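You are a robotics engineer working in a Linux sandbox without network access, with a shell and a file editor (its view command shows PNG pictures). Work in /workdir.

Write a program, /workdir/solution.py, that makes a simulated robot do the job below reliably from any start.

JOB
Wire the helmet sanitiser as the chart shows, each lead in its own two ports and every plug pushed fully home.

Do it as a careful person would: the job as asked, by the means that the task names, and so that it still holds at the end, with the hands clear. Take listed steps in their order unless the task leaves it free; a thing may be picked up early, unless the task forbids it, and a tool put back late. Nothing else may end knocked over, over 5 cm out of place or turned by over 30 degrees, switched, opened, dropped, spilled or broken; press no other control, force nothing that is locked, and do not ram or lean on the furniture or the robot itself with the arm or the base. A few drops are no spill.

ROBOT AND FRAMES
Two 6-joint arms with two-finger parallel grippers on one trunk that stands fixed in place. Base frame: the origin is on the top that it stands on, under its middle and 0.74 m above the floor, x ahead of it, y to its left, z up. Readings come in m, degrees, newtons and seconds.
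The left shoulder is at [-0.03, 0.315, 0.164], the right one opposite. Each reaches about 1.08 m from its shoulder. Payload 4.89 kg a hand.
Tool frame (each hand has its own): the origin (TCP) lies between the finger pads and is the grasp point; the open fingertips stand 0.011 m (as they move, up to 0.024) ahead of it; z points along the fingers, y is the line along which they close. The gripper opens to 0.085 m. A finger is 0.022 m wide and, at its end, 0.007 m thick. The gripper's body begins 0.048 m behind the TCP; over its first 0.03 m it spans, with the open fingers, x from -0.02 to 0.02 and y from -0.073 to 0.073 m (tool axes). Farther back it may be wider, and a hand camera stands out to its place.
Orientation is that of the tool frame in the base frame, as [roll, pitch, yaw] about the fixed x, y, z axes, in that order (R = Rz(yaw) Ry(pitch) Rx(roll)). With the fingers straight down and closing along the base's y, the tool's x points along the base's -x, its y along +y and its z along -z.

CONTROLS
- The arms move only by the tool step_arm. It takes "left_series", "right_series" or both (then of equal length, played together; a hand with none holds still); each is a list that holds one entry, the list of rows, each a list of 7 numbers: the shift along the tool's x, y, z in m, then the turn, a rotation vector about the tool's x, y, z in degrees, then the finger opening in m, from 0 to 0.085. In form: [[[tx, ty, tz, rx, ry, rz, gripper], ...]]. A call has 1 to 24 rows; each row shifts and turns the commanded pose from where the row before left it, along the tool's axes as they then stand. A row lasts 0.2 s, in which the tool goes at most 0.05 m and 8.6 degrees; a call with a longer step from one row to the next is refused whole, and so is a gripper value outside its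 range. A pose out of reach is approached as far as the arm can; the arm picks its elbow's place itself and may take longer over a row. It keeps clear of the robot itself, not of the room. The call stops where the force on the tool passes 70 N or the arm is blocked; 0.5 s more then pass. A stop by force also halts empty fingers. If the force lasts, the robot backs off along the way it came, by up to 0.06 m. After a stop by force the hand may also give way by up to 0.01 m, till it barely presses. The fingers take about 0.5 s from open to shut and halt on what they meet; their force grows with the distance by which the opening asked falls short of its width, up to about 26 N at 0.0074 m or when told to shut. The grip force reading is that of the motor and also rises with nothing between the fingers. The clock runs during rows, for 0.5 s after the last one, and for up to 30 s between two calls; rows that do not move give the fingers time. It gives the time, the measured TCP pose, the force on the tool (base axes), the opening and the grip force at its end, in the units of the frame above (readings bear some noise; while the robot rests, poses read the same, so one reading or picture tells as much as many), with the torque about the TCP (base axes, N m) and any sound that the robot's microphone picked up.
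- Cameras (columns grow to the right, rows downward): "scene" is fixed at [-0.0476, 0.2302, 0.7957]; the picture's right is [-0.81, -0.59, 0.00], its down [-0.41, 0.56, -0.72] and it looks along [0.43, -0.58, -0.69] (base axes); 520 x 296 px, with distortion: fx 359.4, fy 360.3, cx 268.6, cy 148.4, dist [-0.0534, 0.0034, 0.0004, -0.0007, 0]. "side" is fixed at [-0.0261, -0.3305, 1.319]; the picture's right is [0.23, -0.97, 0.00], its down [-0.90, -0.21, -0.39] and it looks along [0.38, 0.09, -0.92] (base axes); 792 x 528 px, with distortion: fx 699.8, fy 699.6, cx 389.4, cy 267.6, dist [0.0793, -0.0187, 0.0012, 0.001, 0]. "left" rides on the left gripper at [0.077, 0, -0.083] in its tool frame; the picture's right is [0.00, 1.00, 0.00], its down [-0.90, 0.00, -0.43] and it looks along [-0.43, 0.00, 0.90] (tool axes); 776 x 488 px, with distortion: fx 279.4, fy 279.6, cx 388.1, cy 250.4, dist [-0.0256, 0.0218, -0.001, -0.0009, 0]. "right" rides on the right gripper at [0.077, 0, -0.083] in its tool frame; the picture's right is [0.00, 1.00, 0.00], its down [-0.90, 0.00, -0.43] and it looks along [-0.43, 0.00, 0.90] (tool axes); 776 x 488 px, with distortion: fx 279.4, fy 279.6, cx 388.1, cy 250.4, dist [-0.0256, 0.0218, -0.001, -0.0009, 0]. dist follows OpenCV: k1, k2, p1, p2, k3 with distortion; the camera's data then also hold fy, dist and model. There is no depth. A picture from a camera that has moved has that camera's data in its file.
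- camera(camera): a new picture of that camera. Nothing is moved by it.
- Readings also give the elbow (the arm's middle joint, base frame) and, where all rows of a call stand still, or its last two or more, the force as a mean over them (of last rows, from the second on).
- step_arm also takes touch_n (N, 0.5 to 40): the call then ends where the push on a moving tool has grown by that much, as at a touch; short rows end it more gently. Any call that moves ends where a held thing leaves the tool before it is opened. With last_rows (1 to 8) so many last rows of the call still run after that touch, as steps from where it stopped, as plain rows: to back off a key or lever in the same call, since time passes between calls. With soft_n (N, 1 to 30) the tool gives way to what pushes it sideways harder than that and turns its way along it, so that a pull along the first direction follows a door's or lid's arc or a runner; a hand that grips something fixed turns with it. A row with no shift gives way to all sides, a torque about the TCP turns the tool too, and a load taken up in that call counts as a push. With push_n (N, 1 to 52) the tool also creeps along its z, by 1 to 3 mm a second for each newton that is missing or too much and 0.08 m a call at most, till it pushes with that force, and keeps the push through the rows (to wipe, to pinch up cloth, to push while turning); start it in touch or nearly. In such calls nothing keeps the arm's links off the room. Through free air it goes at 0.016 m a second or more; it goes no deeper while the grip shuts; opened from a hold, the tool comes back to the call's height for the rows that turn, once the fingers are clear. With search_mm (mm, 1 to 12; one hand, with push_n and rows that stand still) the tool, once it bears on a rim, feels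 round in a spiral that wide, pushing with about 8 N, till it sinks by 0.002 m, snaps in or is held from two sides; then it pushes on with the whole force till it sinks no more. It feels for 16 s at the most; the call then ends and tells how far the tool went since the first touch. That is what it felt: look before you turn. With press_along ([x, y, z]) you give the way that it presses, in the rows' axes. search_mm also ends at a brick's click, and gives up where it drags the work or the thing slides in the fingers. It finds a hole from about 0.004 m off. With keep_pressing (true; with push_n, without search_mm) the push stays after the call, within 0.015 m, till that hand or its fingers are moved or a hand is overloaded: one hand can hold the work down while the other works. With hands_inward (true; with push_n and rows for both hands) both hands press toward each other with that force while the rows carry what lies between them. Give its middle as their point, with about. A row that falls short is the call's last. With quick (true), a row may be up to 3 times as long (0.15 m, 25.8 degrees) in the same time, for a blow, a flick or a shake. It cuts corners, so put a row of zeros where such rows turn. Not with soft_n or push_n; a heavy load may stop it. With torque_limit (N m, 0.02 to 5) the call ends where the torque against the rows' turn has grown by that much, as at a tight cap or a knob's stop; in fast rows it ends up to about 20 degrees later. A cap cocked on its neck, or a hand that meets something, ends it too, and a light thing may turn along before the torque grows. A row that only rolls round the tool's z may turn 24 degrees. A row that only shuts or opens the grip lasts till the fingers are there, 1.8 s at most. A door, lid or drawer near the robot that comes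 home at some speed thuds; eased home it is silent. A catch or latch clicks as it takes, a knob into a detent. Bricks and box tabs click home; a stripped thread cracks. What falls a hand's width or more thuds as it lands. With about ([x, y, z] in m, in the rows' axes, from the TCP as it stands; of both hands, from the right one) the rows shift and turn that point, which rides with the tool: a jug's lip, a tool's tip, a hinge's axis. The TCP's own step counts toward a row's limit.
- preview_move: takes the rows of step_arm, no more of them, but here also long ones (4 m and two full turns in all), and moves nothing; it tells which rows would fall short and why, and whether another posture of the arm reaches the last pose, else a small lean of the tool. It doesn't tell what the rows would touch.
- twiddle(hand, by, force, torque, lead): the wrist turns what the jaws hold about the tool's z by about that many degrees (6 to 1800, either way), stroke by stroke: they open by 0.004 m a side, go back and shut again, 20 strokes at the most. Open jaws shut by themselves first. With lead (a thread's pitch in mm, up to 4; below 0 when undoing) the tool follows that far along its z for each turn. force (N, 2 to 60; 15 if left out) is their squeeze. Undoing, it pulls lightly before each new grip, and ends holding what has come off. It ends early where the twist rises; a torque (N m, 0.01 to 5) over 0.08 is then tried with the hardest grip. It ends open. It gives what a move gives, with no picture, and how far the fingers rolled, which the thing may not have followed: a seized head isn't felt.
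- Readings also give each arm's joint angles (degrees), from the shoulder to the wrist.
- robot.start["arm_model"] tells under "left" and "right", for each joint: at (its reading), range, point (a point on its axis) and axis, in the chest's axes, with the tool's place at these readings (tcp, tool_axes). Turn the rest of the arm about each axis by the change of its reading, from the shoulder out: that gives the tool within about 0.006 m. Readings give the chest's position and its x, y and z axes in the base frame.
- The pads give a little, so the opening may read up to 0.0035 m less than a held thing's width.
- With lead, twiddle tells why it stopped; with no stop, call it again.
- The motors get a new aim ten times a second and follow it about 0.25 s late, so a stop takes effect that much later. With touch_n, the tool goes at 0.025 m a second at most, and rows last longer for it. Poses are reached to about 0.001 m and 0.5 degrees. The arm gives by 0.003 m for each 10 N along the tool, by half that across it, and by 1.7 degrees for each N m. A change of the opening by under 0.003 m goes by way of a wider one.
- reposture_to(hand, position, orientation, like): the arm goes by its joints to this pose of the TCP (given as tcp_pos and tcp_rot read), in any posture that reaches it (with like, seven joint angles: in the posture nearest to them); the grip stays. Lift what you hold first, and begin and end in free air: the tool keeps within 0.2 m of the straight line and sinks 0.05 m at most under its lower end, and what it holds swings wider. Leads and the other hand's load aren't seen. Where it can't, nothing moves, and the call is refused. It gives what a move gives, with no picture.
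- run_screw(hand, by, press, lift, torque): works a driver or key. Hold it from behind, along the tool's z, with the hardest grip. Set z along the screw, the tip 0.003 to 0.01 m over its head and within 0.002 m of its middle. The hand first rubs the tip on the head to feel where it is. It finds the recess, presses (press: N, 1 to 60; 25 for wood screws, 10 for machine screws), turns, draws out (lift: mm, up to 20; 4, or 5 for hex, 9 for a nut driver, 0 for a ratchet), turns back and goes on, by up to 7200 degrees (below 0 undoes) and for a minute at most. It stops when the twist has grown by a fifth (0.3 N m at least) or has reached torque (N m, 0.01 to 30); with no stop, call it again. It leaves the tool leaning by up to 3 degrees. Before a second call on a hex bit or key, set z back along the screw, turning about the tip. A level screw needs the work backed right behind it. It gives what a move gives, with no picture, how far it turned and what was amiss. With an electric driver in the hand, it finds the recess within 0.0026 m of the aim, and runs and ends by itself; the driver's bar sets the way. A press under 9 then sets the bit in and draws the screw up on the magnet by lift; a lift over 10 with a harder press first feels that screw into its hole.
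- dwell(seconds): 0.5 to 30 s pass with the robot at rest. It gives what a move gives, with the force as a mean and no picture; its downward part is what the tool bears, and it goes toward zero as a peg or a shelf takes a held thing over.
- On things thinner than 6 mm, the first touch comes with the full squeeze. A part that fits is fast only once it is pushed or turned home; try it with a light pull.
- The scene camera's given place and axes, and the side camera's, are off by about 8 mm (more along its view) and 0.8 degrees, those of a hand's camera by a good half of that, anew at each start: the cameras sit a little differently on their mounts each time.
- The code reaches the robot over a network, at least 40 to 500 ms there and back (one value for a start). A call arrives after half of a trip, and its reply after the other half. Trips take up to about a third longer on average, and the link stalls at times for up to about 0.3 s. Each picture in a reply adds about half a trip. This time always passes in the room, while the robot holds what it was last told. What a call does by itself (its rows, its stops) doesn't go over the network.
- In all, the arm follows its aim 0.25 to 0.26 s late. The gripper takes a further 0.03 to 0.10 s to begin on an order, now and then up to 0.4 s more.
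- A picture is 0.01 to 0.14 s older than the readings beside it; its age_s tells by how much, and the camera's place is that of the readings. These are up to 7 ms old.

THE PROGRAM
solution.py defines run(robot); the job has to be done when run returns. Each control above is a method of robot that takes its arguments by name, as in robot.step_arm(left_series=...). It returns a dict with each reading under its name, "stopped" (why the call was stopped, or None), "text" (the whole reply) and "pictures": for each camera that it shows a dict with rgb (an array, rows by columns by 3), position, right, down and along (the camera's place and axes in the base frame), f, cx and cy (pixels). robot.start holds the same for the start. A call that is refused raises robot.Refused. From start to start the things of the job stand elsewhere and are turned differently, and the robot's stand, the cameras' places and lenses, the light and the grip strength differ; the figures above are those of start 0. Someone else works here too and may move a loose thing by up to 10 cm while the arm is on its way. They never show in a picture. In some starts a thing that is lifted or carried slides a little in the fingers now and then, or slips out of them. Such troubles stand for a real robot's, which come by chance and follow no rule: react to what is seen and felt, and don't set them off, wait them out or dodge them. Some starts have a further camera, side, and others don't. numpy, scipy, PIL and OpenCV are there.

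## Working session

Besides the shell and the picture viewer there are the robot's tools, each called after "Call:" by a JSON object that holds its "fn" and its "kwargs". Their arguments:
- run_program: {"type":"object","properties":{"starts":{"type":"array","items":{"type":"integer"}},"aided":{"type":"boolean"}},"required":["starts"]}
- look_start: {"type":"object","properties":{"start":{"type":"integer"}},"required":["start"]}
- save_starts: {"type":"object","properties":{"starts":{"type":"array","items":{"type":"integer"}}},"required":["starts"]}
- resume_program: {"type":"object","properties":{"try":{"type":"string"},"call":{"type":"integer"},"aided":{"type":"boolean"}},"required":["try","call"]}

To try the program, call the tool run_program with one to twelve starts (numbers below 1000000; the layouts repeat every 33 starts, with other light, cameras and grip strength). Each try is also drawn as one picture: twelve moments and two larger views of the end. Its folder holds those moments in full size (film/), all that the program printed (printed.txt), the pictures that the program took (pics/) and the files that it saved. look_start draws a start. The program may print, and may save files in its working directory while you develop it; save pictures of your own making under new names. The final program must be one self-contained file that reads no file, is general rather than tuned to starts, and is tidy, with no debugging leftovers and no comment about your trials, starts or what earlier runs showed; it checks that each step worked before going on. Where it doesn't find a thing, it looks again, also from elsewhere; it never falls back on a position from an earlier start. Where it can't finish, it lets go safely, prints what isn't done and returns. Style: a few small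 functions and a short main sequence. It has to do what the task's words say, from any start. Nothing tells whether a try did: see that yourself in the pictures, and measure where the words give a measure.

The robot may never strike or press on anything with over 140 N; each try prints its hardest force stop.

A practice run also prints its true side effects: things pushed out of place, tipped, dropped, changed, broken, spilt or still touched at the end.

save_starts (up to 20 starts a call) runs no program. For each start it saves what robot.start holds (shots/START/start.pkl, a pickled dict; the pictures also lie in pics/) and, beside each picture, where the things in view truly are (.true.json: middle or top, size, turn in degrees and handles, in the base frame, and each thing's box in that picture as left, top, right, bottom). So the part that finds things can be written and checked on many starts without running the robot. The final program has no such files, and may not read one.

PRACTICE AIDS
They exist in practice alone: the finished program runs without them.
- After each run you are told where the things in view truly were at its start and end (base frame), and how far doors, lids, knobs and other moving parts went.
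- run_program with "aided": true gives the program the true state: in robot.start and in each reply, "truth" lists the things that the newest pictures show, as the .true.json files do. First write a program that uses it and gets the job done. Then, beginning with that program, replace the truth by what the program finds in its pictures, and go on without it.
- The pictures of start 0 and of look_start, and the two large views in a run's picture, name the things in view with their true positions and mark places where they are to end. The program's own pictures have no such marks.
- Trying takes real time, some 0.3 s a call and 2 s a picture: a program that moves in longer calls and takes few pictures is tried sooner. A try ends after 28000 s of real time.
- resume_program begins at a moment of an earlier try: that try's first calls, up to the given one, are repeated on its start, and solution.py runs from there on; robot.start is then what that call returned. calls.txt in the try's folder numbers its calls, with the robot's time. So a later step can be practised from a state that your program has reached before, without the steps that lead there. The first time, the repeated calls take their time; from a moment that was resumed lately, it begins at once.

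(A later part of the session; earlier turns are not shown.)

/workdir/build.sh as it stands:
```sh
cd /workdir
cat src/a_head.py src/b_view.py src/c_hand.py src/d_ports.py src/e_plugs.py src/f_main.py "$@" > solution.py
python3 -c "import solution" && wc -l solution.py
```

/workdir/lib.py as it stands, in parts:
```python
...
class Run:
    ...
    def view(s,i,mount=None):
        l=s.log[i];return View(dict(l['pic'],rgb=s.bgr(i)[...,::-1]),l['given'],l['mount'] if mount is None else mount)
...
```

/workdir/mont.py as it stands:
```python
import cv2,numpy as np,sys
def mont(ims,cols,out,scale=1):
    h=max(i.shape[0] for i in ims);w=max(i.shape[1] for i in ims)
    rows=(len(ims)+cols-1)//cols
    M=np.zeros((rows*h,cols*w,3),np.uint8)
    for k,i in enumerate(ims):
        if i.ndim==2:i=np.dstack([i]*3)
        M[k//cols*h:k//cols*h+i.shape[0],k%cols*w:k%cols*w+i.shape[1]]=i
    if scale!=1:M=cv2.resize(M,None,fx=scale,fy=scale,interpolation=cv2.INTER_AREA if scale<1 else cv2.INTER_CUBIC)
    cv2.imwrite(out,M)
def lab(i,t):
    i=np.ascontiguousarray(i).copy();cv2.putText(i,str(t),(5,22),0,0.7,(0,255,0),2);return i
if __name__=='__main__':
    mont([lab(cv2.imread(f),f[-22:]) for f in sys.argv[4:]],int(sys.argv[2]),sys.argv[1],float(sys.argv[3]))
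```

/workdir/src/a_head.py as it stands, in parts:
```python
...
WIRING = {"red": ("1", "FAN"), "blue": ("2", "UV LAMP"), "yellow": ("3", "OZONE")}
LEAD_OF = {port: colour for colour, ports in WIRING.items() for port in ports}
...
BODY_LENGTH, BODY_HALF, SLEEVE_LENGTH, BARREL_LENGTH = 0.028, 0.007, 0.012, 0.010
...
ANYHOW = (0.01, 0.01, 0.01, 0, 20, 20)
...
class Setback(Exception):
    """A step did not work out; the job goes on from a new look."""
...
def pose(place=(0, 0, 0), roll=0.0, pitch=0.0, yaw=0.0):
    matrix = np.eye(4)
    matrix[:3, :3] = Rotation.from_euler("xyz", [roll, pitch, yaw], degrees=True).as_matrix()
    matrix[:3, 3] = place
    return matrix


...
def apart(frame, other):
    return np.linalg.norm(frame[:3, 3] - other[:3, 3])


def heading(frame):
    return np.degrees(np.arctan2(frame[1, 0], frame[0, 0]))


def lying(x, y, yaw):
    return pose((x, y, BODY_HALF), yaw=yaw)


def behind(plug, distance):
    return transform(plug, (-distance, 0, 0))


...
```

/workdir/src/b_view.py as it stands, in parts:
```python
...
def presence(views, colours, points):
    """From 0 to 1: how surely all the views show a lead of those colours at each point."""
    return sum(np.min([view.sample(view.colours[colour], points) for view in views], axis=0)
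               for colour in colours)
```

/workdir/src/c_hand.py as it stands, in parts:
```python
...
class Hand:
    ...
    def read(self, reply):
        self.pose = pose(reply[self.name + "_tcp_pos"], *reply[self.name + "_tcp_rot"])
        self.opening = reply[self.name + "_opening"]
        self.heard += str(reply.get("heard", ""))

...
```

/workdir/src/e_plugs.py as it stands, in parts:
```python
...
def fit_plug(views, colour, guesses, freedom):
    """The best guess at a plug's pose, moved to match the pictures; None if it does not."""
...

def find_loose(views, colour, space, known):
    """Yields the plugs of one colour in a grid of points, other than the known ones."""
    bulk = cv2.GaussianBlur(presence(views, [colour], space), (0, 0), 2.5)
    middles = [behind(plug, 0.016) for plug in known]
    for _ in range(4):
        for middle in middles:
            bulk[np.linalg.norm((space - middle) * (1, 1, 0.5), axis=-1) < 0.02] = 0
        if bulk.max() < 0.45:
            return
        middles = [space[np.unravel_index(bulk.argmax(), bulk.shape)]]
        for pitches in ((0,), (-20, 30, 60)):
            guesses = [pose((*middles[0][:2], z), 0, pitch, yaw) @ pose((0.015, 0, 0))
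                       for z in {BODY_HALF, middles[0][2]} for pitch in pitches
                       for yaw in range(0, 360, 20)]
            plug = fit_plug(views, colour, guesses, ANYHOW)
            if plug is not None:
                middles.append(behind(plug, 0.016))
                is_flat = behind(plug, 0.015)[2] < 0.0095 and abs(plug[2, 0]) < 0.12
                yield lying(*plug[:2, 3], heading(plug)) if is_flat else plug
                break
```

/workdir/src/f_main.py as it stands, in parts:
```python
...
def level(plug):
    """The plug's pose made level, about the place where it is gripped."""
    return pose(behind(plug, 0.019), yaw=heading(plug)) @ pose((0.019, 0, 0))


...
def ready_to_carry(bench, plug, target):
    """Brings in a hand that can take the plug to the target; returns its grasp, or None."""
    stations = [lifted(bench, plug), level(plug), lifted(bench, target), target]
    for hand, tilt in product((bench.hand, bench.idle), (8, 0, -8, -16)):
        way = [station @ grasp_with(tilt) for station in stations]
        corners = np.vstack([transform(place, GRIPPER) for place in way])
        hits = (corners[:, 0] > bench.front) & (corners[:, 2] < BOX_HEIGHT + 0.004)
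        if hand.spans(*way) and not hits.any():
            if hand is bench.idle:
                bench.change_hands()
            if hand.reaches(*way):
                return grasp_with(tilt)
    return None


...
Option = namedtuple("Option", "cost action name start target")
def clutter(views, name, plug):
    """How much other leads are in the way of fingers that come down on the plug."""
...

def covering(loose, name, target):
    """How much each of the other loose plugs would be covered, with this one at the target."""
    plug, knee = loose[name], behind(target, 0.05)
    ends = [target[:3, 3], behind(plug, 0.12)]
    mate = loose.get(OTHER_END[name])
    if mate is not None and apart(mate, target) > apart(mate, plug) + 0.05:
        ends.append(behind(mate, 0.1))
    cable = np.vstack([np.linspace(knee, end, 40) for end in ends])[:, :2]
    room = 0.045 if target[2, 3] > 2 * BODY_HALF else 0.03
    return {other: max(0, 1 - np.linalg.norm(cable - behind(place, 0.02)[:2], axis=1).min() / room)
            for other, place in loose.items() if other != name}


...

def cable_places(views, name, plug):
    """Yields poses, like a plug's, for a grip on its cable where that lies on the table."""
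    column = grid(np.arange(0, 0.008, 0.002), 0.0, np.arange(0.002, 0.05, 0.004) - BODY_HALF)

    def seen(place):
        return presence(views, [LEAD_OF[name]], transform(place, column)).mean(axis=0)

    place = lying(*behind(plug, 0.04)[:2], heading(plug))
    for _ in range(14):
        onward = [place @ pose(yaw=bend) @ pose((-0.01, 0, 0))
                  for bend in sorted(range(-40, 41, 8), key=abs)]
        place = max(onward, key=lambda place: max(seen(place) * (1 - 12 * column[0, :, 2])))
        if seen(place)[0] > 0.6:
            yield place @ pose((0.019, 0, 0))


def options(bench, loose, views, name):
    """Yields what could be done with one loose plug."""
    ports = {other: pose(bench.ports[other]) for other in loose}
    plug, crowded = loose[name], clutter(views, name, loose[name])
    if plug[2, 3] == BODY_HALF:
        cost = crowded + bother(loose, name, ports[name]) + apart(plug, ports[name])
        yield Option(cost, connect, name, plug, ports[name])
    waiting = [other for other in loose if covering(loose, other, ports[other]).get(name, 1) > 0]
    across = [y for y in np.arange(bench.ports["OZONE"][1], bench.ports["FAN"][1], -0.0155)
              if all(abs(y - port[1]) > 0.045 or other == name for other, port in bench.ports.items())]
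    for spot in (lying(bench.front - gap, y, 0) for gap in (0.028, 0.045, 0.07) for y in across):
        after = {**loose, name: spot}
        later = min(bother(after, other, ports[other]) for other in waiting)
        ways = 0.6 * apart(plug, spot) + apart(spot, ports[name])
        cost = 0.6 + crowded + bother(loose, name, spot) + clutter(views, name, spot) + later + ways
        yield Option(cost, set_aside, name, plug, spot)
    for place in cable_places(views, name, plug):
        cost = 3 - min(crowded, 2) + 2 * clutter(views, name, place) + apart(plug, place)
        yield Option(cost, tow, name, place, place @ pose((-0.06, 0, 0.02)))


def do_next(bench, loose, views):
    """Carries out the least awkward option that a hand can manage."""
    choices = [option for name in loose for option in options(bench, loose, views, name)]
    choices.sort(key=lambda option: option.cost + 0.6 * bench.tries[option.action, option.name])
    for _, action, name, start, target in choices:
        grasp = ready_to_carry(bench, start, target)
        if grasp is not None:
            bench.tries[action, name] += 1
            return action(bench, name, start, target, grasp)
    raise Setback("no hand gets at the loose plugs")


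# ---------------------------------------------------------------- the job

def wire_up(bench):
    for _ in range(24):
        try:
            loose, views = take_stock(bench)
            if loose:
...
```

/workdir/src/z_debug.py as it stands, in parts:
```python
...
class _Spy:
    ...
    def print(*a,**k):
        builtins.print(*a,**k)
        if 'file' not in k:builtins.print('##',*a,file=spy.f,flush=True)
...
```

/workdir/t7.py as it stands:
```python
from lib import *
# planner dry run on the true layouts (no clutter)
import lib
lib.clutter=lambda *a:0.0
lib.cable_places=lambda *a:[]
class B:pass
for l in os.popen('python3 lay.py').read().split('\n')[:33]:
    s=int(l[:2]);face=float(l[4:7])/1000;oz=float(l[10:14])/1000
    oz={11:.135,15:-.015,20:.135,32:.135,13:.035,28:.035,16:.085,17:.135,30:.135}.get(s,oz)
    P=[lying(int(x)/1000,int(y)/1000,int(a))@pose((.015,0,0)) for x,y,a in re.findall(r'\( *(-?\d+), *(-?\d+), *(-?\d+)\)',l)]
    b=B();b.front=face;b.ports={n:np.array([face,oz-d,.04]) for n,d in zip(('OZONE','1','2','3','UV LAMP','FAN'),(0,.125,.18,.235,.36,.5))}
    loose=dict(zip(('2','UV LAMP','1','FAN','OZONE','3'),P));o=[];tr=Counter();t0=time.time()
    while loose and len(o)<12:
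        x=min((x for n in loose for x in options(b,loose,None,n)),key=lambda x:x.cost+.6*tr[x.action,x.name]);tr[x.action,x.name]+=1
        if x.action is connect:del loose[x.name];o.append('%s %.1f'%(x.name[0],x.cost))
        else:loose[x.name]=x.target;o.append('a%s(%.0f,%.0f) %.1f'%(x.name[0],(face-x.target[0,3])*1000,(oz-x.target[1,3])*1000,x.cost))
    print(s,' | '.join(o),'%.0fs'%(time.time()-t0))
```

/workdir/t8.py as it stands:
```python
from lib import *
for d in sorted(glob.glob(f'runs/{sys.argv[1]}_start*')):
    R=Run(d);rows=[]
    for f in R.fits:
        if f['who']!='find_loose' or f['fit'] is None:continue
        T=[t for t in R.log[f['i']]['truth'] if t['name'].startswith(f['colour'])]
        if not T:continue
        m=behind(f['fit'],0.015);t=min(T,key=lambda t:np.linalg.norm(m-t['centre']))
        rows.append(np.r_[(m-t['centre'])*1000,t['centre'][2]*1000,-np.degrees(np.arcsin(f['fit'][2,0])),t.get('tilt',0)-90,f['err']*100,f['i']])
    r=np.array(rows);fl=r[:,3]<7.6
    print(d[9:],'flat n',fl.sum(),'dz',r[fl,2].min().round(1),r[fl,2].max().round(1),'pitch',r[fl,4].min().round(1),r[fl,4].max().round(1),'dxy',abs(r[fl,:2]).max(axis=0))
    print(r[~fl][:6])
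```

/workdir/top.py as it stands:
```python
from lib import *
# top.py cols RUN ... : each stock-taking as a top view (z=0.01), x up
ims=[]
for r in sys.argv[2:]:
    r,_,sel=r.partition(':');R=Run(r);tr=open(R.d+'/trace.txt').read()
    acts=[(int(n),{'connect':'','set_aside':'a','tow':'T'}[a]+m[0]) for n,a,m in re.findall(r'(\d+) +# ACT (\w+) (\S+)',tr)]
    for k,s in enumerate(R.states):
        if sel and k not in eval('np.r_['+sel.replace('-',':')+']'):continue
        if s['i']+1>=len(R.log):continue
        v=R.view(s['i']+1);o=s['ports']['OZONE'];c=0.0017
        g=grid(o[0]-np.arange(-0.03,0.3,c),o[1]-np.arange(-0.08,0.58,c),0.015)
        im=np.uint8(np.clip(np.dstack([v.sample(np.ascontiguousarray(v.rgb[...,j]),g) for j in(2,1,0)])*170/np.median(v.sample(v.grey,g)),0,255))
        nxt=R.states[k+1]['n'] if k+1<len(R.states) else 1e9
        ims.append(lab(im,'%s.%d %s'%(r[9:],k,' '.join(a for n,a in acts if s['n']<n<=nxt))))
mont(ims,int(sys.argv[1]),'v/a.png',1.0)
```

```bash
cd /workdir && cp -r src src_v2 && python3 - <<'E'
p='src/f_main.py';s=open(p).read()
a=s.index('def covering(');b=s.index('def cable_places(')
s=s[:a]+'''def covering(plug, target, other):
    """From 0 to 1: how much a plug taken to the target, and its cable, would cover another."""
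    knee = behind(target, 0.05)
    tail = behind(target, 0.15) + (0, (plug[1, 3] - target[1, 3]) / 2, 0)
    cable = np.vstack([np.linspace(knee, end, 40) for end in (target[:3, 3], tail)])
    distance = np.linalg.norm((cable - behind(other, 0.02))[:, :2], axis=1).min()
    return max(0.0, 1 - distance / (0.045 if target[2, 3] > 2 * BODY_HALF else 0.035))


def bother(plug, target, others):
    """How much of the other plugs it covers, and how many it crosses, on going to the target."""
    covered = sum(covering(plug, target, other) for other in others)
    crossed = sum((other - plug)[1, 3] * (other - target)[1, 3] < 0 for other in others)
    return np.array([covered, crossed])


'''+s[b:]
a=s.index('def options(');b=s.index('# ---------------------------------------------------------------- the job')
s=s[:a]+'''def options(bench, loose, views, name):
    """Yields what could be done with one loose plug: connect it, set it aside or tow it."""
    ports = {other: pose(port) for other, port in bench.ports.items()}
    others = dict(loose)
    plug, port = others.pop(name), ports.pop(name)
    crowded = clutter(views, name, plug)
    cost = 0.1 * ORDER.index(name) + crowded + bother(plug, port, others.values()) @ (5, 0.15)
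    yield Option(cost, connect, name, plug, port)

    # Of two plugs that lie before each other's ports, one makes room while all cables lie flat.
    is_locked = any(min(covering(plug, port, place), covering(place, ports[other], plug)) > 0.07
                    for other, place in others.items())
    across = np.arange(bench.ports["FAN"][1], bench.ports["OZONE"][1], 0.008)
    for spot in (lying(bench.front - gap, y, 0) for gap in (0.028, 0.045, 0.07) for y in across):
        buried = sum(covering(others.get(other, place), place, spot) for other, place in ports.items())
        cost = (-1.5 if is_locked else 2) + crowded + clutter(views, name, spot) + 10 * buried
        cost += bother(plug, spot, others.values()) @ (3, 1)
        yield Option(cost + 2 * apart(plug, spot) + 3 * apart(spot, port), set_aside, name, plug, spot)

    for place in cable_places(views, name, plug):
        cost = 4 - min(crowded, 2) + 2 * clutter(views, name, place) + apart(plug, place)
        yield Option(cost, tow, name, place, place @ pose((-0.06, 0, 0.02)))


def do_next(bench, loose, views):
    """Carries out the least awkward option that a hand can manage."""
    def rank(option):
        return option.cost + max(0, bench.tries[option.action, option.name] - 1)

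    choices = [option for name in loose for option in options(bench, loose, views, name)]
    for _, action, name, start, target in sorted(choices, key=rank):
        grasp = ready_to_carry(bench, start, target)
        if grasp is not None:
            bench.tries[action, name] += 1
            return action(bench, name, start, target, grasp)
    raise Setback("no hand gets at the loose plugs")


'''+s[b:]
s=s.replace('''    """The plug's pose made level, about the place where it is gripped."""
    return pose(behind(plug, 0.019), yaw=heading(plug)) @ pose((0.019, 0, 0))
''','''    """The plug's pose made roughly level, about the place where it is gripped."""
    pitch = np.clip(-np.degrees(np.arcsin(plug[2, 0])), -10, 20)
    return pose(behind(plug, 0.019), 0, pitch, heading(plug)) @ pose((0.019, 0, 0))
''')
s=s.replace('(8, 0, -8, -16)','(8, 0, 16, -8, 24, -16, 32)')
open(p,'w').write(s)

p='src/a_head.py';s=open(p).read()
s=s.replace('''HUES =''','''# The order in which the leads get least in each other's way, unless a plug is blocked.
ORDER = ["2", "FAN", "1", "3", "UV LAMP", "OZONE"]
HUES =''')
open(p,'w').write(s)

p='src/e_plugs.py';s=open(p).read()
a=s.index('def find_loose(')
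s=s[:a]+'''def plug_around(views, colour, middle):
    """The pose of a plug of that colour around this point, however it lies; or None."""
    for pitches in ((0,), (-20, 30, 60)):
        guesses = [pose((*middle[:2], z), 0, pitch, yaw) @ pose((0.015, 0, 0))
                   for z, pitch, yaw in product({BODY_HALF, middle[2]}, pitches, range(0, 360, 20))]
        plug = fit_plug(views, colour, guesses, ANYHOW)
        if plug is not None:
            is_flat = behind(plug, 0.015)[2] < 0.0135 and abs(plug[2, 0]) < 0.15
            return lying(*plug[:2, 3], heading(plug)) if is_flat else plug
    return None


def find_loose(views, colour, space, known):
    """Yields the plugs of one colour in a grid of points, other than the known ones."""
    bulk = cv2.GaussianBlur(presence(views, [colour], space), (0, 0), 2.5)
    taken, tried = [behind(plug, 0.015) for plug in known], []
    for _ in range(4):
        for middle in taken + tried:
            bulk[np.linalg.norm((space - middle) * (1, 1, 0.5), axis=-1) < 0.02] = 0
        if bulk.max() < 0.45:
            return
        tried.append(space[np.unravel_index(bulk.argmax(), bulk.shape)])
        plug = plug_around(views, colour, tried[-1])
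        if plug is not None and all(np.linalg.norm(behind(plug, 0.015) - middle) > 0.012
                                    for middle in taken):
            taken.append(behind(plug, 0.015))
            yield plug


'''
open(p,'w').write(s)
for p in ('src/z_debug.py','rep.py','t8.py'):
    s=open(p).read().replace("'find_loose'","'plug_around'");open(p,'w').write(s)
s=open('t7.py').read().replace('.6*tr[x.action,x.name]','max(0,tr[x.action,x.name]-1)');open('t7.py','w').write(s)
E
python3 t7.py
```

```text
0 a1(45,60) -1.2 | 2 0.0 | F 0.1 | U 0.4 | 3 0.3 | O 0.7 | 1 0.2 2s
1 aU(28,332) -1.2 | 2 0.0 | aO(28,44) -1.2 | F 0.1 | 1 0.3 | 3 0.5 | U 0.4 | O 0.5 2s
2 aO(28,36) -1.2 | 2 0.0 | F 0.1 | 1 0.3 | U 0.4 | 3 0.3 | O 0.5 2s
3 a1(45,68) -1.2 | 2 0.0 | F 0.1 | U 0.4 | 3 0.3 | O 0.7 | 1 0.2 2s
4 a1(28,52) -1.1 | 2 0.0 | F 0.1 | U 0.4 | 3 0.3 | O 0.7 | 1 0.2 2s
5 2 0.0 | F 0.1 | 1 0.3 | 3 0.5 | U 0.4 | O 0.5 2s
6 aO(28,76) -1.2 | 2 0.0 | F 0.1 | 1 0.3 | 3 0.5 | U 0.4 | O 0.5 2s
7 2 0.0 | F 0.1 | 3 0.5 | U 0.4 | 1 0.5 | O 0.5 1s
8 aO(28,36) -1.2 | aU(28,356) -1.2 | 2 0.0 | F 0.1 | 1 0.3 | 3 0.5 | U 0.4 | O 0.5 3s
9 a1(45,68) -1.2 | 2 0.0 | F 0.1 | U 0.4 | 3 0.3 | O 0.7 | 1 0.2 2s
10 2 0.0 | F 0.1 | U 0.4 | 3 0.3 | O 0.9 | 1 0.2 1s
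11 a1(28,68) -1.2 | 2 0.0 | F 0.1 | U 0.4 | 3 0.3 | O 0.7 | 1 0.2 2s
12 aO(28,36) -1.2 | 2 0.0 | F 0.1 | 1 0.3 | U 0.4 | 3 0.3 | O 0.5 2s
13 2 0.0 | F 0.1 | 1 0.3 | U 0.4 | 3 0.3 | O 0.5 1s
14 a1(28,76) -1.2 | 2 0.0 | F 0.1 | U 0.4 | 3 0.3 | O 0.7 | 1 0.2 2s
15 a1(45,68) -1.2 | 2 0.0 | F 0.1 | U 0.4 | 3 0.3 | O 0.7 | 1 0.2 2s
16 2 0.0 | F 0.1 | U 0.4 | 3 0.3 | O 0.7 | 1 0.2 2s
17 aO(45,52) -1.2 | 2 0.0 | F 0.1 | 1 0.3 | 3 0.5 | U 0.4 | O 0.5 2s
18 2 0.0 | F 0.1 | 1 0.2 | 3 0.3 | U 0.4 | O 0.5 2s
19 aU(28,348) -1.1 | 2 0.0 | F 0.1 | 1 0.3 | 3 0.5 | U 0.4 | O 0.5 2s
20 aO(70,212) -0.4 | 2 0.0 | F 0.1 | 1 0.2 | U 0.4 | 3 0.4 | O 0.5 2s
21 2 0.0 | F 0.1 | U 0.4 | 3 0.3 | O 0.8 | 1 0.2 2s
22 a1(70,68) -1.1 | 2 0.0 | F 0.1 | U 0.4 | 3 0.3 | O 0.7 | 1 0.2 2s
23 aO(28,36) -1.2 | 2 0.0 | F 0.1 | 1 0.3 | U 0.4 | 3 0.3 | O 0.5 2s
24 2 0.0 | F 0.1 | U 0.4 | 3 0.3 | O 0.8 | 1 0.2 1s
25 2 0.0 | F 0.1 | 3 0.3 | 1 0.3 | U 0.4 | O 0.5 2s
26 2 0.0 | F 0.1 | 1 0.2 | 3 0.3 | U 0.4 | O 0.5 2s
27 a1(28,68) -1.2 | 2 0.0 | F 0.1 | U 0.4 | 3 0.3 | O 0.7 | 1 0.2 2s
28 a1(45,84) -1.2 | 2 0.0 | F 0.1 | U 0.4 | 3 0.3 | O 0.7 | 1 0.2 2s
29 aO(28,52) -1.2 | 2 0.0 | F 0.1 | 1 0.3 | U 0.4 | 3 0.3 | O 0.5 2s
30 aO(28,36) -1.2 | 2 0.0 | F 0.1 | 1 0.3 | U 0.4 | 3 0.3 | O 0.5 2s
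31 2 0.0 | F 0.1 | 1 0.2 | 3 0.3 | U 0.4 | O 0.5 2s
32 aO(45,52) -1.2 | 2 0.0 | F 0.1 | 1 0.3 | 3 0.5 | U 0.4 | O 0.5 2s
```

```bash
cd /workdir && cat > t9.py <<'E'
from lib import *
def pieces(mask):
    areas = cv2.connectedComponentsWithStats(np.uint8(mask))[2][1:, cv2.CC_STAT_AREA]
    return np.sum(areas > 30)
def lies_under(view, colour):
    own = view.colours[colour] > 0.3
    others = sum(view.colours[other] for other in set(WIRING) - {colour}) > 0.3
    bridges = cv2.dilate(np.uint8(others), np.ones((5, 5)))
    labels = cv2.connectedComponents(np.uint8(own))[1]
    return sum(np.sum(labels == l) > 30 for l in np.unique(labels[own & (bridges > 0)])) > 1
for d in sorted(glob.glob(f'runs/013_start*')):
    R=Run(d);o=[]
    for s in R.states[:8]:
        o.append(''.join({0:'.',1:c[0],2:c[0].upper()}[sum(int(lies_under(R.view(s['i']+k),c)) for k in(0,1))] for c in WIRING))
    print(d,*o)
for d in sorted(glob.glob(f'runs/012_start*')):
    R=Run(d)
    print(d,*[''.join(c[0].upper() if lies_under(R.view(i),c) else '.' for c in WIRING) for i,l in enumerate(R.log) if 'take_stock' in l['who']])
E
python3 t9.py
```

```text
runs/013_start11 .BY .BY .BY .BY .BY .BY .B. .B.
runs/013_start13 ... ... ... ..Y .BY .BY .BY .BY
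runs/013_start14 R.Y R.Y R.Y R.Y RBY RBY RBY .BY
runs/013_start15 ... ... ... ... .B. .B. rB. RB.
runs/013_start17 ... ... ... ... RB. RBy R.. RB.
runs/013_start18 RB. RB. RB. RB. RB. RB. RB. RB.
runs/012_start10 R.Y R.Y R.Y R.Y RBY RBY
runs/012_start11 .BY .BY .BY .BY .BY RBY
runs/012_start12 ... ... ... .B. .BY RBY
runs/012_start23 ... ... ... .B. .BY .BY
runs/012_start3 ... ... ... ... .B. RB.
runs/012_start4 ... ... ... ... .B. RB.
runs/012_start6 ... ... ... ..Y .BY .BY
runs/012_start7 ... ... ..Y ..Y .BY ..Y
runs/012_start8 ... ... ..Y ..Y .BY .BY
runs/012_start9 .BY .BY .BY .BY .BY RBY
```

```bash
cd /workdir && python3 top.py 4 013_start14:0-8
```

```text
(no output)
```

View /workdir/v/a.png

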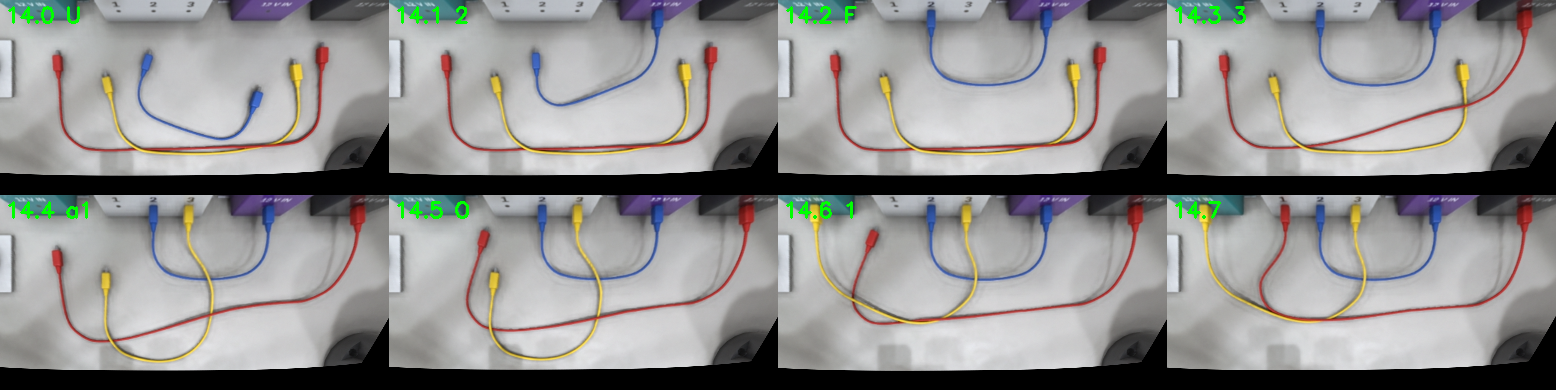

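```bash
cd /workdir && python3 - <<'E'
p='src/f_main.py';s=open(p).read()
a=s.index('def covering(');b=s.index('def cable_places(')
s=s[:a]+'''def lies_under(view, colour, others):
    """Whether a lead of one of the other colours cuts this lead's picture in two."""
    own = np.uint8(view.colours[colour] > 0.3)
    over = np.uint8(sum((view.colours[other] for other in others), 0.0 * own) > 0.3)
    _, labels, sizes, _ = cv2.connectedComponentsWithStats(own)
    touching = np.unique(labels[own & cv2.dilate(over, np.ones((5, 5))) > 0])
    return np.sum(sizes[touching, cv2.CC_STAT_AREA] > 30) > 1


def covering(plug, target, other):
    """How much a plug taken to the target, and its cable, would cover another; 0 if not."""
    knee, tail = behind(target, 0.05), behind(target, 0.15)
    ends = (target[:3, 3], tail, tail + (0, (plug - target)[1, 3] / 2, 0))
    cable = np.vstack([np.linspace(knee, end, 40) for end in ends])
    distance = np.linalg.norm((cable - behind(other, 0.02))[:, :2], axis=1).min()
    room = 0.042 if target[2, 3] > 2 * BODY_HALF else 0.033
    return 1.2 - distance / room if distance < room else 0.0


def free_spots(bench, loose, views, name):
    """Yields places on the table for a loose plug, each with how awkward it would be there."""
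    plug, others = loose[name], [place for other, place in loose.items() if other != name]
    ports = {other: pose(port) for other, port in bench.ports.items()}
    across = np.arange(bench.ports["FAN"][1], bench.ports["OZONE"][1], 0.008)
    for spot in (lying(bench.front - gap, y, 0) for gap in (0.028, 0.045, 0.07) for y in across):
        covers = sum(covering(plug, spot, other) for other in others)
        covered = sum(covering(loose.get(other, port), port, spot)
                      for other, port in ports.items() if other != name)
        crosses = sum((other - plug)[1, 3] * (other - spot)[1, 3] < 0 for other in others)
        ways = 4 * apart(plug, spot) + 5 * apart(spot, ports[name])
        yield spot, clutter(views, name, spot) + 3 * covers + 8 * covered + crosses + ways


'''+s[b:]
a=s.index('def options(');b=s.index('def do_next(')
s=s[:a]+'''def options(bench, loose, views, name):
    """Yields what could be done with one loose plug: connect it, set it aside or tow it."""
    plug, port, colour = loose[name], pose(bench.ports[name]), LEAD_OF[name]
    crowded = clutter(views, name, plug)
    under = lies_under(views[1], colour, {LEAD_OF[other] for other in loose} - {colour})
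    covers = {other: covering(plug, port, loose[other]) for other in set(loose) - {name}}
    cost = 0.1 * ORDER.index(name) + 0.6 * under + crowded + 5 * sum(covers.values())
    yield Option(cost, connect, name, plug, port)

    # Of two plugs that lie before each other's ports, one has to make room.
    is_locked = any(share * covering(loose[other], pose(bench.ports[other]), plug)
                    for other, share in covers.items())
    for spot, awkward in free_spots(bench, loose, views, name):
        cost = (0.2 if is_locked else 2.5) + crowded + 0.1 * awkward
        yield Option(cost, set_aside, name, plug, spot)
    for place in cable_places(views, name, plug):
        cost = 4.5 - min(crowded, 2) + 2 * clutter(views, name, place) + apart(plug, place)
        yield Option(cost, tow, name, place, place @ pose((-0.06, 0, 0.02)))


'''+s[b:]
open(p,'w').write(s)
p='src/a_head.py';s=open(p).read()
s=s.replace('["2", "FAN", "1", "3", "UV LAMP", "OZONE"]','["2", "UV LAMP", "FAN", "1", "3", "OZONE"]')
open(p,'w').write(s)
s=open('t7.py').read().replace('class B','lib.lies_under=lambda *a:0\nclass B').replace('loose,None,n','loose,[0,0],n');open('t7.py','w').write(s)
E
python3 t7.py
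```

```text
0 2 0.0 | U 0.1 | F 0.2 | a1(45,68) 0.2 | 3 0.4 | O 0.5 | 1 0.3 2s
1 2 0.0 | F 0.2 | aO(45,44) 0.2 | aU(28,324) 0.3 | 1 0.3 | 3 0.4 | U 0.1 | O 0.5 3s
2 2 0.0 | U 0.1 | F 0.2 | aO(28,52) 0.3 | 1 0.3 | 3 0.4 | O 0.5 2s
3 2 0.0 | U 0.1 | F 0.2 | a1(45,76) 0.3 | 3 0.4 | O 0.5 | 1 0.3 2s
4 2 0.0 | U 0.1 | F 0.2 | a1(28,52) 0.3 | 3 0.4 | O 0.5 | 1 0.3 2s
5 2 0.0 | F 0.2 | 1 0.3 | 3 0.4 | U 0.1 | O 0.5 2s
6 2 0.0 | F 0.2 | aO(28,76) 0.2 | 1 0.3 | 3 0.4 | U 0.1 | O 0.5 2s
7 2 0.0 | F 0.2 | 1 0.3 | 3 0.4 | U 0.1 | O 0.5 2s
8 2 0.0 | F 0.2 | aO(28,36) 0.2 | aU(45,356) 0.2 | 1 0.3 | 3 0.4 | U 0.1 | O 0.5 3s
9 2 0.0 | U 0.1 | F 0.2 | a1(45,68) 0.2 | 3 0.4 | O 0.5 | 1 0.3 2s
10 2 0.0 | U 0.1 | F 0.2 | 3 0.4 | O 0.5 | 1 0.3 2s
11 2 0.0 | U 0.1 | F 0.2 | a1(28,76) 0.3 | 3 0.4 | O 0.5 | 1 0.3 2s
12 2 0.0 | U 0.1 | F 0.2 | aO(28,44) 0.3 | 1 0.3 | 3 0.4 | O 0.5 2s
13 2 0.0 | U 0.1 | F 0.2 | 1 0.3 | 3 0.4 | O 0.5 2s
14 2 0.0 | U 0.1 | F 0.2 | a1(28,68) 0.3 | 3 0.4 | O 0.5 | 1 0.3 2s
15 2 0.0 | U 0.1 | F 0.2 | a1(45,76) 0.3 | 3 0.4 | O 0.5 | 1 0.3 2s
16 2 0.0 | U 0.1 | F 0.2 | 3 0.4 | O 0.5 | 1 0.3 2s
17 2 0.0 | F 0.2 | aO(45,44) 0.3 | 1 0.3 | 3 0.4 | U 0.1 | O 0.5 2s
18 2 0.0 | F 0.2 | 1 0.3 | 3 0.4 | U 0.1 | O 0.5 2s
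19 2 0.0 | F 0.2 | aU(45,348) 0.3 | 1 0.3 | 3 0.4 | U 0.1 | O 0.5 2s
20 2 0.0 | U 0.1 | F 0.2 | aO(28,52) 0.3 | 1 0.3 | 3 0.4 | O 0.5 2s
21 2 0.0 | U 0.1 | F 0.2 | 3 0.4 | O 0.5 | 1 0.3 2s
22 2 0.0 | U 0.1 | F 0.2 | a1(70,68) 0.3 | 3 0.4 | O 0.5 | 1 0.3 2s
23 2 0.0 | U 0.1 | F 0.2 | aO(28,36) 0.3 | 1 0.3 | 3 0.4 | O 0.5 2s
24 2 0.0 | U 0.1 | F 0.2 | 3 0.4 | O 0.5 | 1 0.3 2s
25 2 0.0 | F 0.2 | 1 0.3 | 3 0.4 | U 0.1 | O 0.5 2s
26 2 0.0 | U 0.1 | F 0.2 | 1 0.3 | 3 0.4 | O 0.5 2s
27 2 0.0 | U 0.1 | F 0.2 | a1(45,60) 0.3 | 3 0.4 | O 0.5 | 1 0.3 2s
28 2 0.0 | U 0.1 | F 0.2 | a1(45,84) 0.3 | 3 0.4 | O 0.5 | 1 0.3 2s
29 2 0.0 | U 0.1 | F 0.2 | aO(28,52) 0.3 | 1 0.3 | 3 0.4 | O 0.5 2s
30 2 0.0 | U 0.1 | F 0.2 | aO(28,44) 0.3 | 1 0.3 | 3 0.4 | O 0.5 2s
31 2 0.0 | U 0.1 | F 0.2 | 1 0.3 | 3 0.4 | O 0.5 2s
32 2 0.0 | F 0.2 | aO(45,44) 0.3 | 1 0.3 | 3 0.4 | U 0.1 | O 0.5 2s
```

```bash
cd /workdir && sh build.sh src/z_debug.py
```

```text
926 solution.py
```

Call:
{"fn": "run_program", "kwargs": {"starts": [44,50,51,34,20,26,31,25,29,19], "aided": true}}

```text
start 44: the program ran to its end; ended at 306 s after 251 calls; force stops 0; side effects: none; picture: runs/014_start44/film.png
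truly, at the start (base frame, m): red lead middle [0.173, -0.115, 0.003]; red plug middle [0.316, 0.104, 0.007], turned 85.0 degrees; red plug middle [0.279, -0.354, 0.007], turned 85.0 degrees; yellow lead middle [0.243, -0.144, 0.004]; yellow plug middle [0.331, 0.025, 0.007], turned 93.0 degrees; yellow plug middle [0.351, -0.304, 0.007], turned 92.0 degrees; blue lead middle [0.239, -0.113, 0.004]; blue plug middle [0.326, -0.028, 0.007], turned 79.0 degrees; blue plug middle [0.292, -0.222, 0.007], turned 81.0 degrees; wiring chart middle [0.595, -0.134, 0.303], turned -91.0 degrees; polisher leaflet middle [0.591, 0.35, 0.303], turned -90.0 degrees
truly, at the end (base frame, m): red lead middle [0.234, -0.163, 0.012]; red plug middle [0.375, 0.01, 0.04], turned 89.0 degrees; red plug middle [0.375, -0.365, 0.04], turned 90.0 degrees; yellow lead middle [0.296, -0.032, 0.027]; yellow plug middle [0.375, 0.135, 0.04], turned 90.0 degrees; yellow plug middle [0.375, -0.1, 0.04], turned 90.0 degrees; blue lead middle [0.301, -0.129, 0.027]; blue plug middle [0.375, -0.045, 0.04], turned 90.0 degrees; blue plug middle [0.375, -0.225, 0.04], turned 90.0 degrees; wiring chart middle [0.595, -0.134, 0.303], turned -91.0 degrees

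start 50: the program ran to its end; ended at 333 s after 260 calls; force stops 0; side effects: none; picture: runs/014_start50/film.png
truly, at the start (base frame, m): red lead middle [0.157, -0.079, 0.003]; red plug middle [0.322, 0.124, 0.007], turned 79.0 degrees; red plug middle [0.237, -0.328, 0.007], turned 79.0 degrees; yellow lead middle [0.236, -0.116, 0.003]; yellow plug middle [0.302, 0.063, 0.007], turned 100.0 degrees; yellow plug middle [0.361, -0.261, 0.007], turned 100.0 degrees; blue lead middle [0.246, -0.089, 0.003]; blue plug middle [0.295, 0.023, 0.007], turned 101.0 degrees; blue plug middle [0.335, -0.173, 0.007], turned 101.0 degrees; wiring chart middle [0.602, -0.129, 0.303], turned -90.0 degrees; polisher leaflet middle [0.591, 0.35, 0.303], turned -90.0 degrees
truly, at the end (base frame, m): red lead middle [0.235, -0.163, 0.013]; red plug middle [0.375, 0.01, 0.04], turned 89.0 degrees; red plug middle [0.375, -0.365, 0.04], turned 90.0 degrees; yellow lead middle [0.257, 0.012, 0.018]; yellow plug middle [0.375, 0.135, 0.04], turned 90.0 degrees; yellow plug middle [0.375, -0.1, 0.04], turned 90.0 degrees; blue lead middle [0.3, -0.135, 0.028]; blue plug middle [0.375, -0.045, 0.04], turned 90.0 degrees; blue plug middle [0.375, -0.225, 0.04], turned 90.0 degrees; wiring chart middle [0.602, -0.129, 0.303], turned -90.0 degrees

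start 51: the program ran to its end; ended at 284 s after 235 calls; force stops 0; side effects: none; picture: runs/014_start51/film.png
truly, at the start (base frame, m): red lead middle [0.19, -0.121, 0.003]; red plug middle [0.337, 0.096, 0.007], turned 85.0 degrees; red plug middle [0.292, -0.362, 0.007], turned 84.0 degrees; yellow lead middle [0.24, -0.018, 0.005]; yellow plug middle [0.343, 0.146, 0.007], turned 92.0 degrees; yellow plug middle [0.335, -0.183, 0.007], turned 90.0 degrees; blue lead middle [0.23, -0.076, 0.003]; blue plug middle [0.338, -0.018, 0.007], turned 64.0 degrees; blue plug middle [0.249, -0.197, 0.007], turned 62.0 degrees; wiring chart middle [0.591, -0.125, 0.303], turned -89.0 degrees; polisher leaflet middle [0.591, 0.35, 0.303], turned -90.0 degrees; worn pad middle [0.305, 0.252, 0.021], turned -90.0 degrees
truly, at the end (base frame, m): red lead middle [0.236, -0.156, 0.012]; red plug middle [0.375, 0.01, 0.04], turned 90.0 degrees; red plug middle [0.375, -0.365, 0.04], turned 90.0 degrees; yellow lead middle [0.257, 0.018, 0.018]; yellow plug middle [0.375, 0.135, 0.04], turned 90.0 degrees; yellow plug middle [0.375, -0.1, 0.04], turned 90.0 degrees; blue lead middle [0.3, -0.135, 0.028]; blue plug middle [0.375, -0.045, 0.04], turned 89.0 degrees; blue plug middle [0.375, -0.225, 0.04], turned 90.0 degrees; wiring chart middle [0.591, -0.125, 0.303], turned -89.0 degrees

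start 34: the program ran to its end; ended at 607 s after 573 calls; force stops 0; side effects: none; picture: runs/014_start34/film.png
truly, at the start (base frame, m): red lead middle [0.144, -0.103, 0.003]; red plug middle [0.275, 0.124, 0.007], turned 88.0 degrees; red plug middle [0.263, -0.336, 0.007], turned 88.0 degrees; yellow lead middle [0.234, -0.113, 0.005]; yellow plug middle [0.313, 0.076, 0.007], turned 96.0 degrees; yellow plug middle [0.345, -0.252, 0.007], turned 96.0 degrees; blue lead middle [0.196, -0.045, 0.004]; blue plug middle [0.245, 0.068, 0.007], turned 102.0 degrees; blue plug middle [0.286, -0.128, 0.007], turned 102.0 degrees; wiring chart middle [0.59, -0.125, 0.303], turned -89.0 degrees; polisher leaflet middle [0.591, 0.35, 0.303], turned -90.0 degrees; worn pad middle [0.305, 0.252, 0.021], turned -90.0 degrees; pad board middle [0.305, 0.252, 0.004], turned -90.0 degrees
truly, at the end (base frame, m): red lead middle [0.233, -0.165, 0.012]; red plug middle [0.375, 0.01, 0.04], turned 89.0 degrees; red plug middle [0.375, -0.365, 0.04], turned 90.0 degrees; yellow lead middle [0.303, -0.033, 0.031]; yellow plug middle [0.375, 0.135, 0.04], turned 89.0 degrees; yellow plug middle [0.375, -0.1, 0.04], turned 91.0 degrees; blue lead middle [0.304, -0.14, 0.032]; blue plug middle [0.375, -0.045, 0.04], turned 90.0 degrees; blue plug middle [0.375, -0.225, 0.04], turned 91.0 degrees; spindle thumb nut middle [0.33, 0.4, 0.109], turned -90.0 degrees; clamp flange middle [0.33, 0.4, 0.097], turned -90.0 degrees; new pad middle [0.33, 0.4, 0.081], turned -90.0 degrees; wiring chart middle [0.59, -0.125, 0.303], turned -89.0 degrees; polisher leaflet middle [0.591, 0.35, 0.303], turned -90.0 degrees; worn pad middle [0.305, 0.252, 0.021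], turned -90.0 degrees; spindle polisher middle [0.33, 0.4, 0.058], turned -90.0 degrees
Looking again: the blue plug is not home in port 2
Looking again: the blue plug is not home in port 2
Looking again: the blue plug is not home in port 2
Looking again: the yellow plug is not where it was

start 20: the program ran to its end; ended at 349 s after 243 calls; force stops 0; side effects: none; picture: runs/014_start20/film.png
truly, at the start (base frame, m): red lead middle [0.165, -0.111, 0.003]; red plug middle [0.268, 0.13, 0.007], turned 95.0 degrees; red plug middle [0.31, -0.328, 0.007], turned 95.0 degrees; yellow lead middle [0.236, -0.109, 0.003]; yellow plug middle [0.364, 0.034, 0.007], turned 79.0 degrees; yellow plug middle [0.301, -0.29, 0.007], turned 79.0 degrees; blue lead middle [0.196, -0.019, 0.003]; blue plug middle [0.279, 0.071, 0.007], turned 83.0 degrees; blue plug middle [0.254, -0.127, 0.007], turned 83.0 degrees; wiring chart middle [0.591, -0.194, 0.303], turned -89.0 degrees; polisher leaflet middle [0.591, 0.35, 0.303], turned -90.0 degrees
truly, at the end (base frame, m): red lead middle [0.232, -0.165, 0.013]; red plug middle [0.375, 0.01, 0.04], turned 90.0 degrees; red plug middle [0.375, -0.365, 0.04], turned 90.0 degrees; yellow lead middle [0.257, 0.011, 0.018]; yellow plug middle [0.375, 0.135, 0.04], turned 91.0 degrees; yellow plug middle [0.375, -0.1, 0.04], turned 91.0 degrees; blue lead middle [0.3, -0.135, 0.028]; blue plug middle [0.375, -0.045, 0.04], turned 90.0 degrees; blue plug middle [0.375, -0.225, 0.04], turned 91.0 degrees; wiring chart middle [0.591, -0.194, 0.303], turned -89.0 degrees

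start 26: the program ran to its end; ended at 277 s after 223 calls; force stops 0; side effects: none; picture: runs/014_start26/film.png
truly, at the start (base frame, m): red lead middle [0.162, -0.112, 0.003]; red plug middle [0.311, 0.104, 0.007], turned 86.0 degrees; red plug middle [0.267, -0.355, 0.007], turned 85.0 degrees; yellow lead middle [0.21, -0.039, 0.004]; yellow plug middle [0.255, 0.151, 0.007], turned 110.0 degrees; yellow plug middle [0.352, -0.164, 0.007], turned 108.0 degrees; blue lead middle [0.227, -0.114, 0.003]; blue plug middle [0.305, -0.021, 0.007], turned 85.0 degrees; blue plug middle [0.29, -0.22, 0.007], turned 84.0 degrees; wiring chart middle [0.591, -0.12, 0.303], turned -90.0 degrees; polisher leaflet middle [0.591, 0.35, 0.303], turned -90.0 degrees; worn pad middle [0.305, 0.252, 0.021], turned -90.0 degrees
truly, at the end (base frame, m): red lead middle [0.234, -0.163, 0.012]; red plug middle [0.375, 0.01, 0.04], turned 90.0 degrees; red plug middle [0.375, -0.365, 0.04], turned 90.0 degrees; yellow lead middle [0.259, 0.011, 0.017]; yellow plug middle [0.375, 0.135, 0.04], turned 89.0 degrees; yellow plug middle [0.375, -0.1, 0.04], turned 90.0 degrees; blue lead middle [0.3, -0.134, 0.028]; blue plug middle [0.375, -0.045, 0.04], turned 90.0 degrees; blue plug middle [0.375, -0.225, 0.04], turned 90.0 degrees; wiring chart middle [0.591, -0.12, 0.303], turned -90.0 degrees

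start 31: the program ran to its end; ended at 266 s after 226 calls; force stops 0; side effects: none; picture: runs/014_start31/film.png
truly, at the start (base frame, m): red lead middle [0.259, -0.189, 0.003]; red plug middle [0.409, 0.028, 0.007], turned 84.0 degrees; red plug middle [0.361, -0.43, 0.007], turned 84.0 degrees; yellow lead middle [0.249, -0.099, 0.003]; yellow plug middle [0.295, 0.09, 0.007], turned 111.0 degrees; yellow plug middle [0.393, -0.225, 0.007], turned 109.0 degrees; blue lead middle [0.284, -0.17, 0.004]; blue plug middle [0.371, -0.084, 0.007], turned 79.0 degrees; blue plug middle [0.336, -0.281, 0.007], turned 80.0 degrees; wiring chart middle [0.648, -0.203, 0.303], turned -91.0 degrees; polisher leaflet middle [0.641, 0.3, 0.303], turned -90.0 degrees; worn pad middle [0.355, 0.202, 0.021], turned -90.0 degrees; pad board middle [0.355, 0.202, 0.004], turned -90.0 degrees
truly, at the end (base frame, m): red lead middle [0.283, -0.213, 0.013]; red plug middle [0.425, -0.04, 0.04], turned 90.0 degrees; red plug middle [0.425, -0.415, 0.04], turned 89.0 degrees; yellow lead middle [0.309, -0.04, 0.016]; yellow plug middle [0.425, 0.085, 0.04], turned 89.0 degrees; yellow plug middle [0.425, -0.15, 0.04], turned 90.0 degrees; blue lead middle [0.349, -0.185, 0.03]; blue plug middle [0.425, -0.095, 0.04], turned 89.0 degrees; blue plug middle [0.425, -0.275, 0.04], turned 90.0 degrees; wiring chart middle [0.648, -0.203, 0.303], turned -91.0 degrees; worn pad middle [0.355, 0.202, 0.021], turned -90.0 degrees; pad board middle [0.355, 0.202, 0.004], turned -90.0 degrees

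start 25: the program ran to its end; ended at 311 s after 227 calls; force stops 0; side effects: none; picture: runs/014_start25/film.png
truly, at the start (base frame, m): red lead middle [0.264, -0.133, 0.003]; red plug middle [0.389, 0.097, 0.007], turned 90.0 degrees; red plug middle [0.388, -0.363, 0.007], turned 90.0 degrees; yellow lead middle [0.255, -0.07, 0.004]; yellow plug middle [0.404, 0.055, 0.007], turned 71.0 degrees; yellow plug middle [0.291, -0.255, 0.007], turned 69.0 degrees; blue lead middle [0.315, -0.191, 0.003]; blue plug middle [0.361, -0.077, 0.007], turned 104.0 degrees; blue plug middle [0.407, -0.272, 0.007], turned 104.0 degrees; wiring chart middle [0.641, -0.12, 0.303], turned -90.0 degrees; polisher leaflet middle [0.641, 0.35, 0.303], turned -90.0 degrees; worn pad middle [0.355, 0.252, 0.021], turned -90.0 degrees
truly, at the end (base frame, m): red lead middle [0.283, -0.167, 0.013]; red plug middle [0.425, 0.01, 0.04], turned 90.0 degrees; red plug middle [0.425, -0.365, 0.04], turned 90.0 degrees; yellow lead middle [0.307, 0.012, 0.018]; yellow plug middle [0.425, 0.135, 0.04], turned 89.0 degrees; yellow plug middle [0.424, -0.1, 0.041], turned 91.0 degrees; blue lead middle [0.349, -0.135, 0.028]; blue plug middle [0.425, -0.045, 0.04], turned 90.0 degrees; blue plug middle [0.425, -0.225, 0.04], turned 90.0 degrees; wiring chart middle [0.641, -0.12, 0.303], turned -90.0 degrees

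start 29: the program ran to its end; ended at 293 s after 241 calls; force stops 0; side effects: none; picture: runs/014_start29/film.png
truly, at the start (base frame, m): red lead middle [0.283, -0.154, 0.003]; red plug middle [0.414, 0.074, 0.007], turned 90.0 degrees; red plug middle [0.402, -0.386, 0.007], turned 88.0 degrees; yellow lead middle [0.289, -0.198, 0.003]; yellow plug middle [0.373, -0.027, 0.007], turned 98.0 degrees; yellow plug middle [0.408, -0.352, 0.007], turned 92.0 degrees; blue lead middle [0.315, -0.203, 0.003]; blue plug middle [0.373, -0.088, 0.007], turned 104.0 degrees; blue plug middle [0.394, -0.292, 0.007], turned 102.0 degrees; wiring chart middle [0.642, -0.149, 0.303], turned -91.0 degrees; polisher leaflet middle [0.641, 0.3, 0.303], turned -90.0 degrees; worn pad middle [0.355, 0.202, 0.021], turned -90.0 degrees; pad board middle [0.355, 0.202, 0.004], turned -90.0 degrees; spindle thumb nut middle [0.38, 0.35, 0.109], turned -90.0 degrees; clamp flange middle [0.38, 0.35, 0.097], turned -90.0 degrees; new pad middle [0.38, 0.35, 0.081], turned -90.0 degrees
truly, at the end (base frame, m): red lead middle [0.301, -0.185, 0.014]; red plug middle [0.425, -0.04, 0.04], turned 90.0 degrees; red plug middle [0.425, -0.415, 0.04], turned 90.0 degrees; yellow lead middle [0.311, -0.056, 0.018]; yellow plug middle [0.425, 0.085, 0.04], turned 90.0 degrees; yellow plug middle [0.425, -0.15, 0.04], turned 90.0 degrees; blue lead middle [0.35, -0.185, 0.027]; blue plug middle [0.425, -0.095, 0.04], turned 90.0 degrees; blue plug middle [0.425, -0.275, 0.04], turned 90.0 degrees; wiring chart middle [0.642, -0.149, 0.303], turned -91.0 degrees; worn pad middle [0.355, 0.202, 0.021], turned -90.0 degrees; pad board middle [0.355, 0.202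, 0.004], turned -90.0 degrees

start 19: the program ran to its end; ended at 307 s after 241 calls; force stops 0; side effects: none; picture: runs/014_start19/film.png
truly, at the start (base frame, m): red lead middle [0.221, -0.103, 0.003]; red plug middle [0.402, 0.085, 0.007], turned 75.0 degrees; red plug middle [0.28, -0.358, 0.007], turned 75.0 degrees; yellow lead middle [0.297, -0.131, 0.003]; yellow plug middle [0.4, 0.03, 0.007], turned 89.0 degrees; yellow plug middle [0.389, -0.3, 0.007], turned 88.0 degrees; blue lead middle [0.263, -0.122, 0.004]; blue plug middle [0.367, -0.055, 0.007], turned 69.0 degrees; blue plug middle [0.291, -0.24, 0.007], turned 71.0 degrees; wiring chart middle [0.64, -0.163, 0.303], turned -91.0 degrees; polisher leaflet middle [0.641, 0.3, 0.303], turned -90.0 degrees; worn pad middle [0.355, 0.202, 0.021], turned -90.0 degrees; pad board middle [0.355, 0.202, 0.004], turned -90.0 degrees; spindle thumb nut middle [0.38, 0.35, 0.109], turned -90.0 degrees; clamp flange middle [0.38, 0.35, 0.097], turned -90.0 degrees; new pad middle [0.38, 0.35, 0.081], turned -90.0 degrees
truly, at the end (base frame, m): red lead middle [0.285, -0.214, 0.013]; red plug middle [0.425, -0.04, 0.04], turned 90.0 degrees; red plug middle [0.425, -0.415, 0.04], turned 90.0 degrees; yellow lead middle [0.308, -0.038, 0.017]; yellow plug middle [0.425, 0.085, 0.04], turned 90.0 degrees; yellow plug middle [0.425, -0.15, 0.04], turned 90.0 degrees; blue lead middle [0.35, -0.185, 0.028]; blue plug middle [0.425, -0.095, 0.04], turned 90.0 degrees; blue plug middle [0.425, -0.275, 0.04], turned 90.0 degrees; wiring chart middle [0.64, -0.163, 0.303], turned -91.0 degrees; worn pad middle [0.355, 0.202, 0.021], turned -90.0 degrees; pad board middle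 [0.355, 0.202, 0.004], turned -90.0 degrees
```

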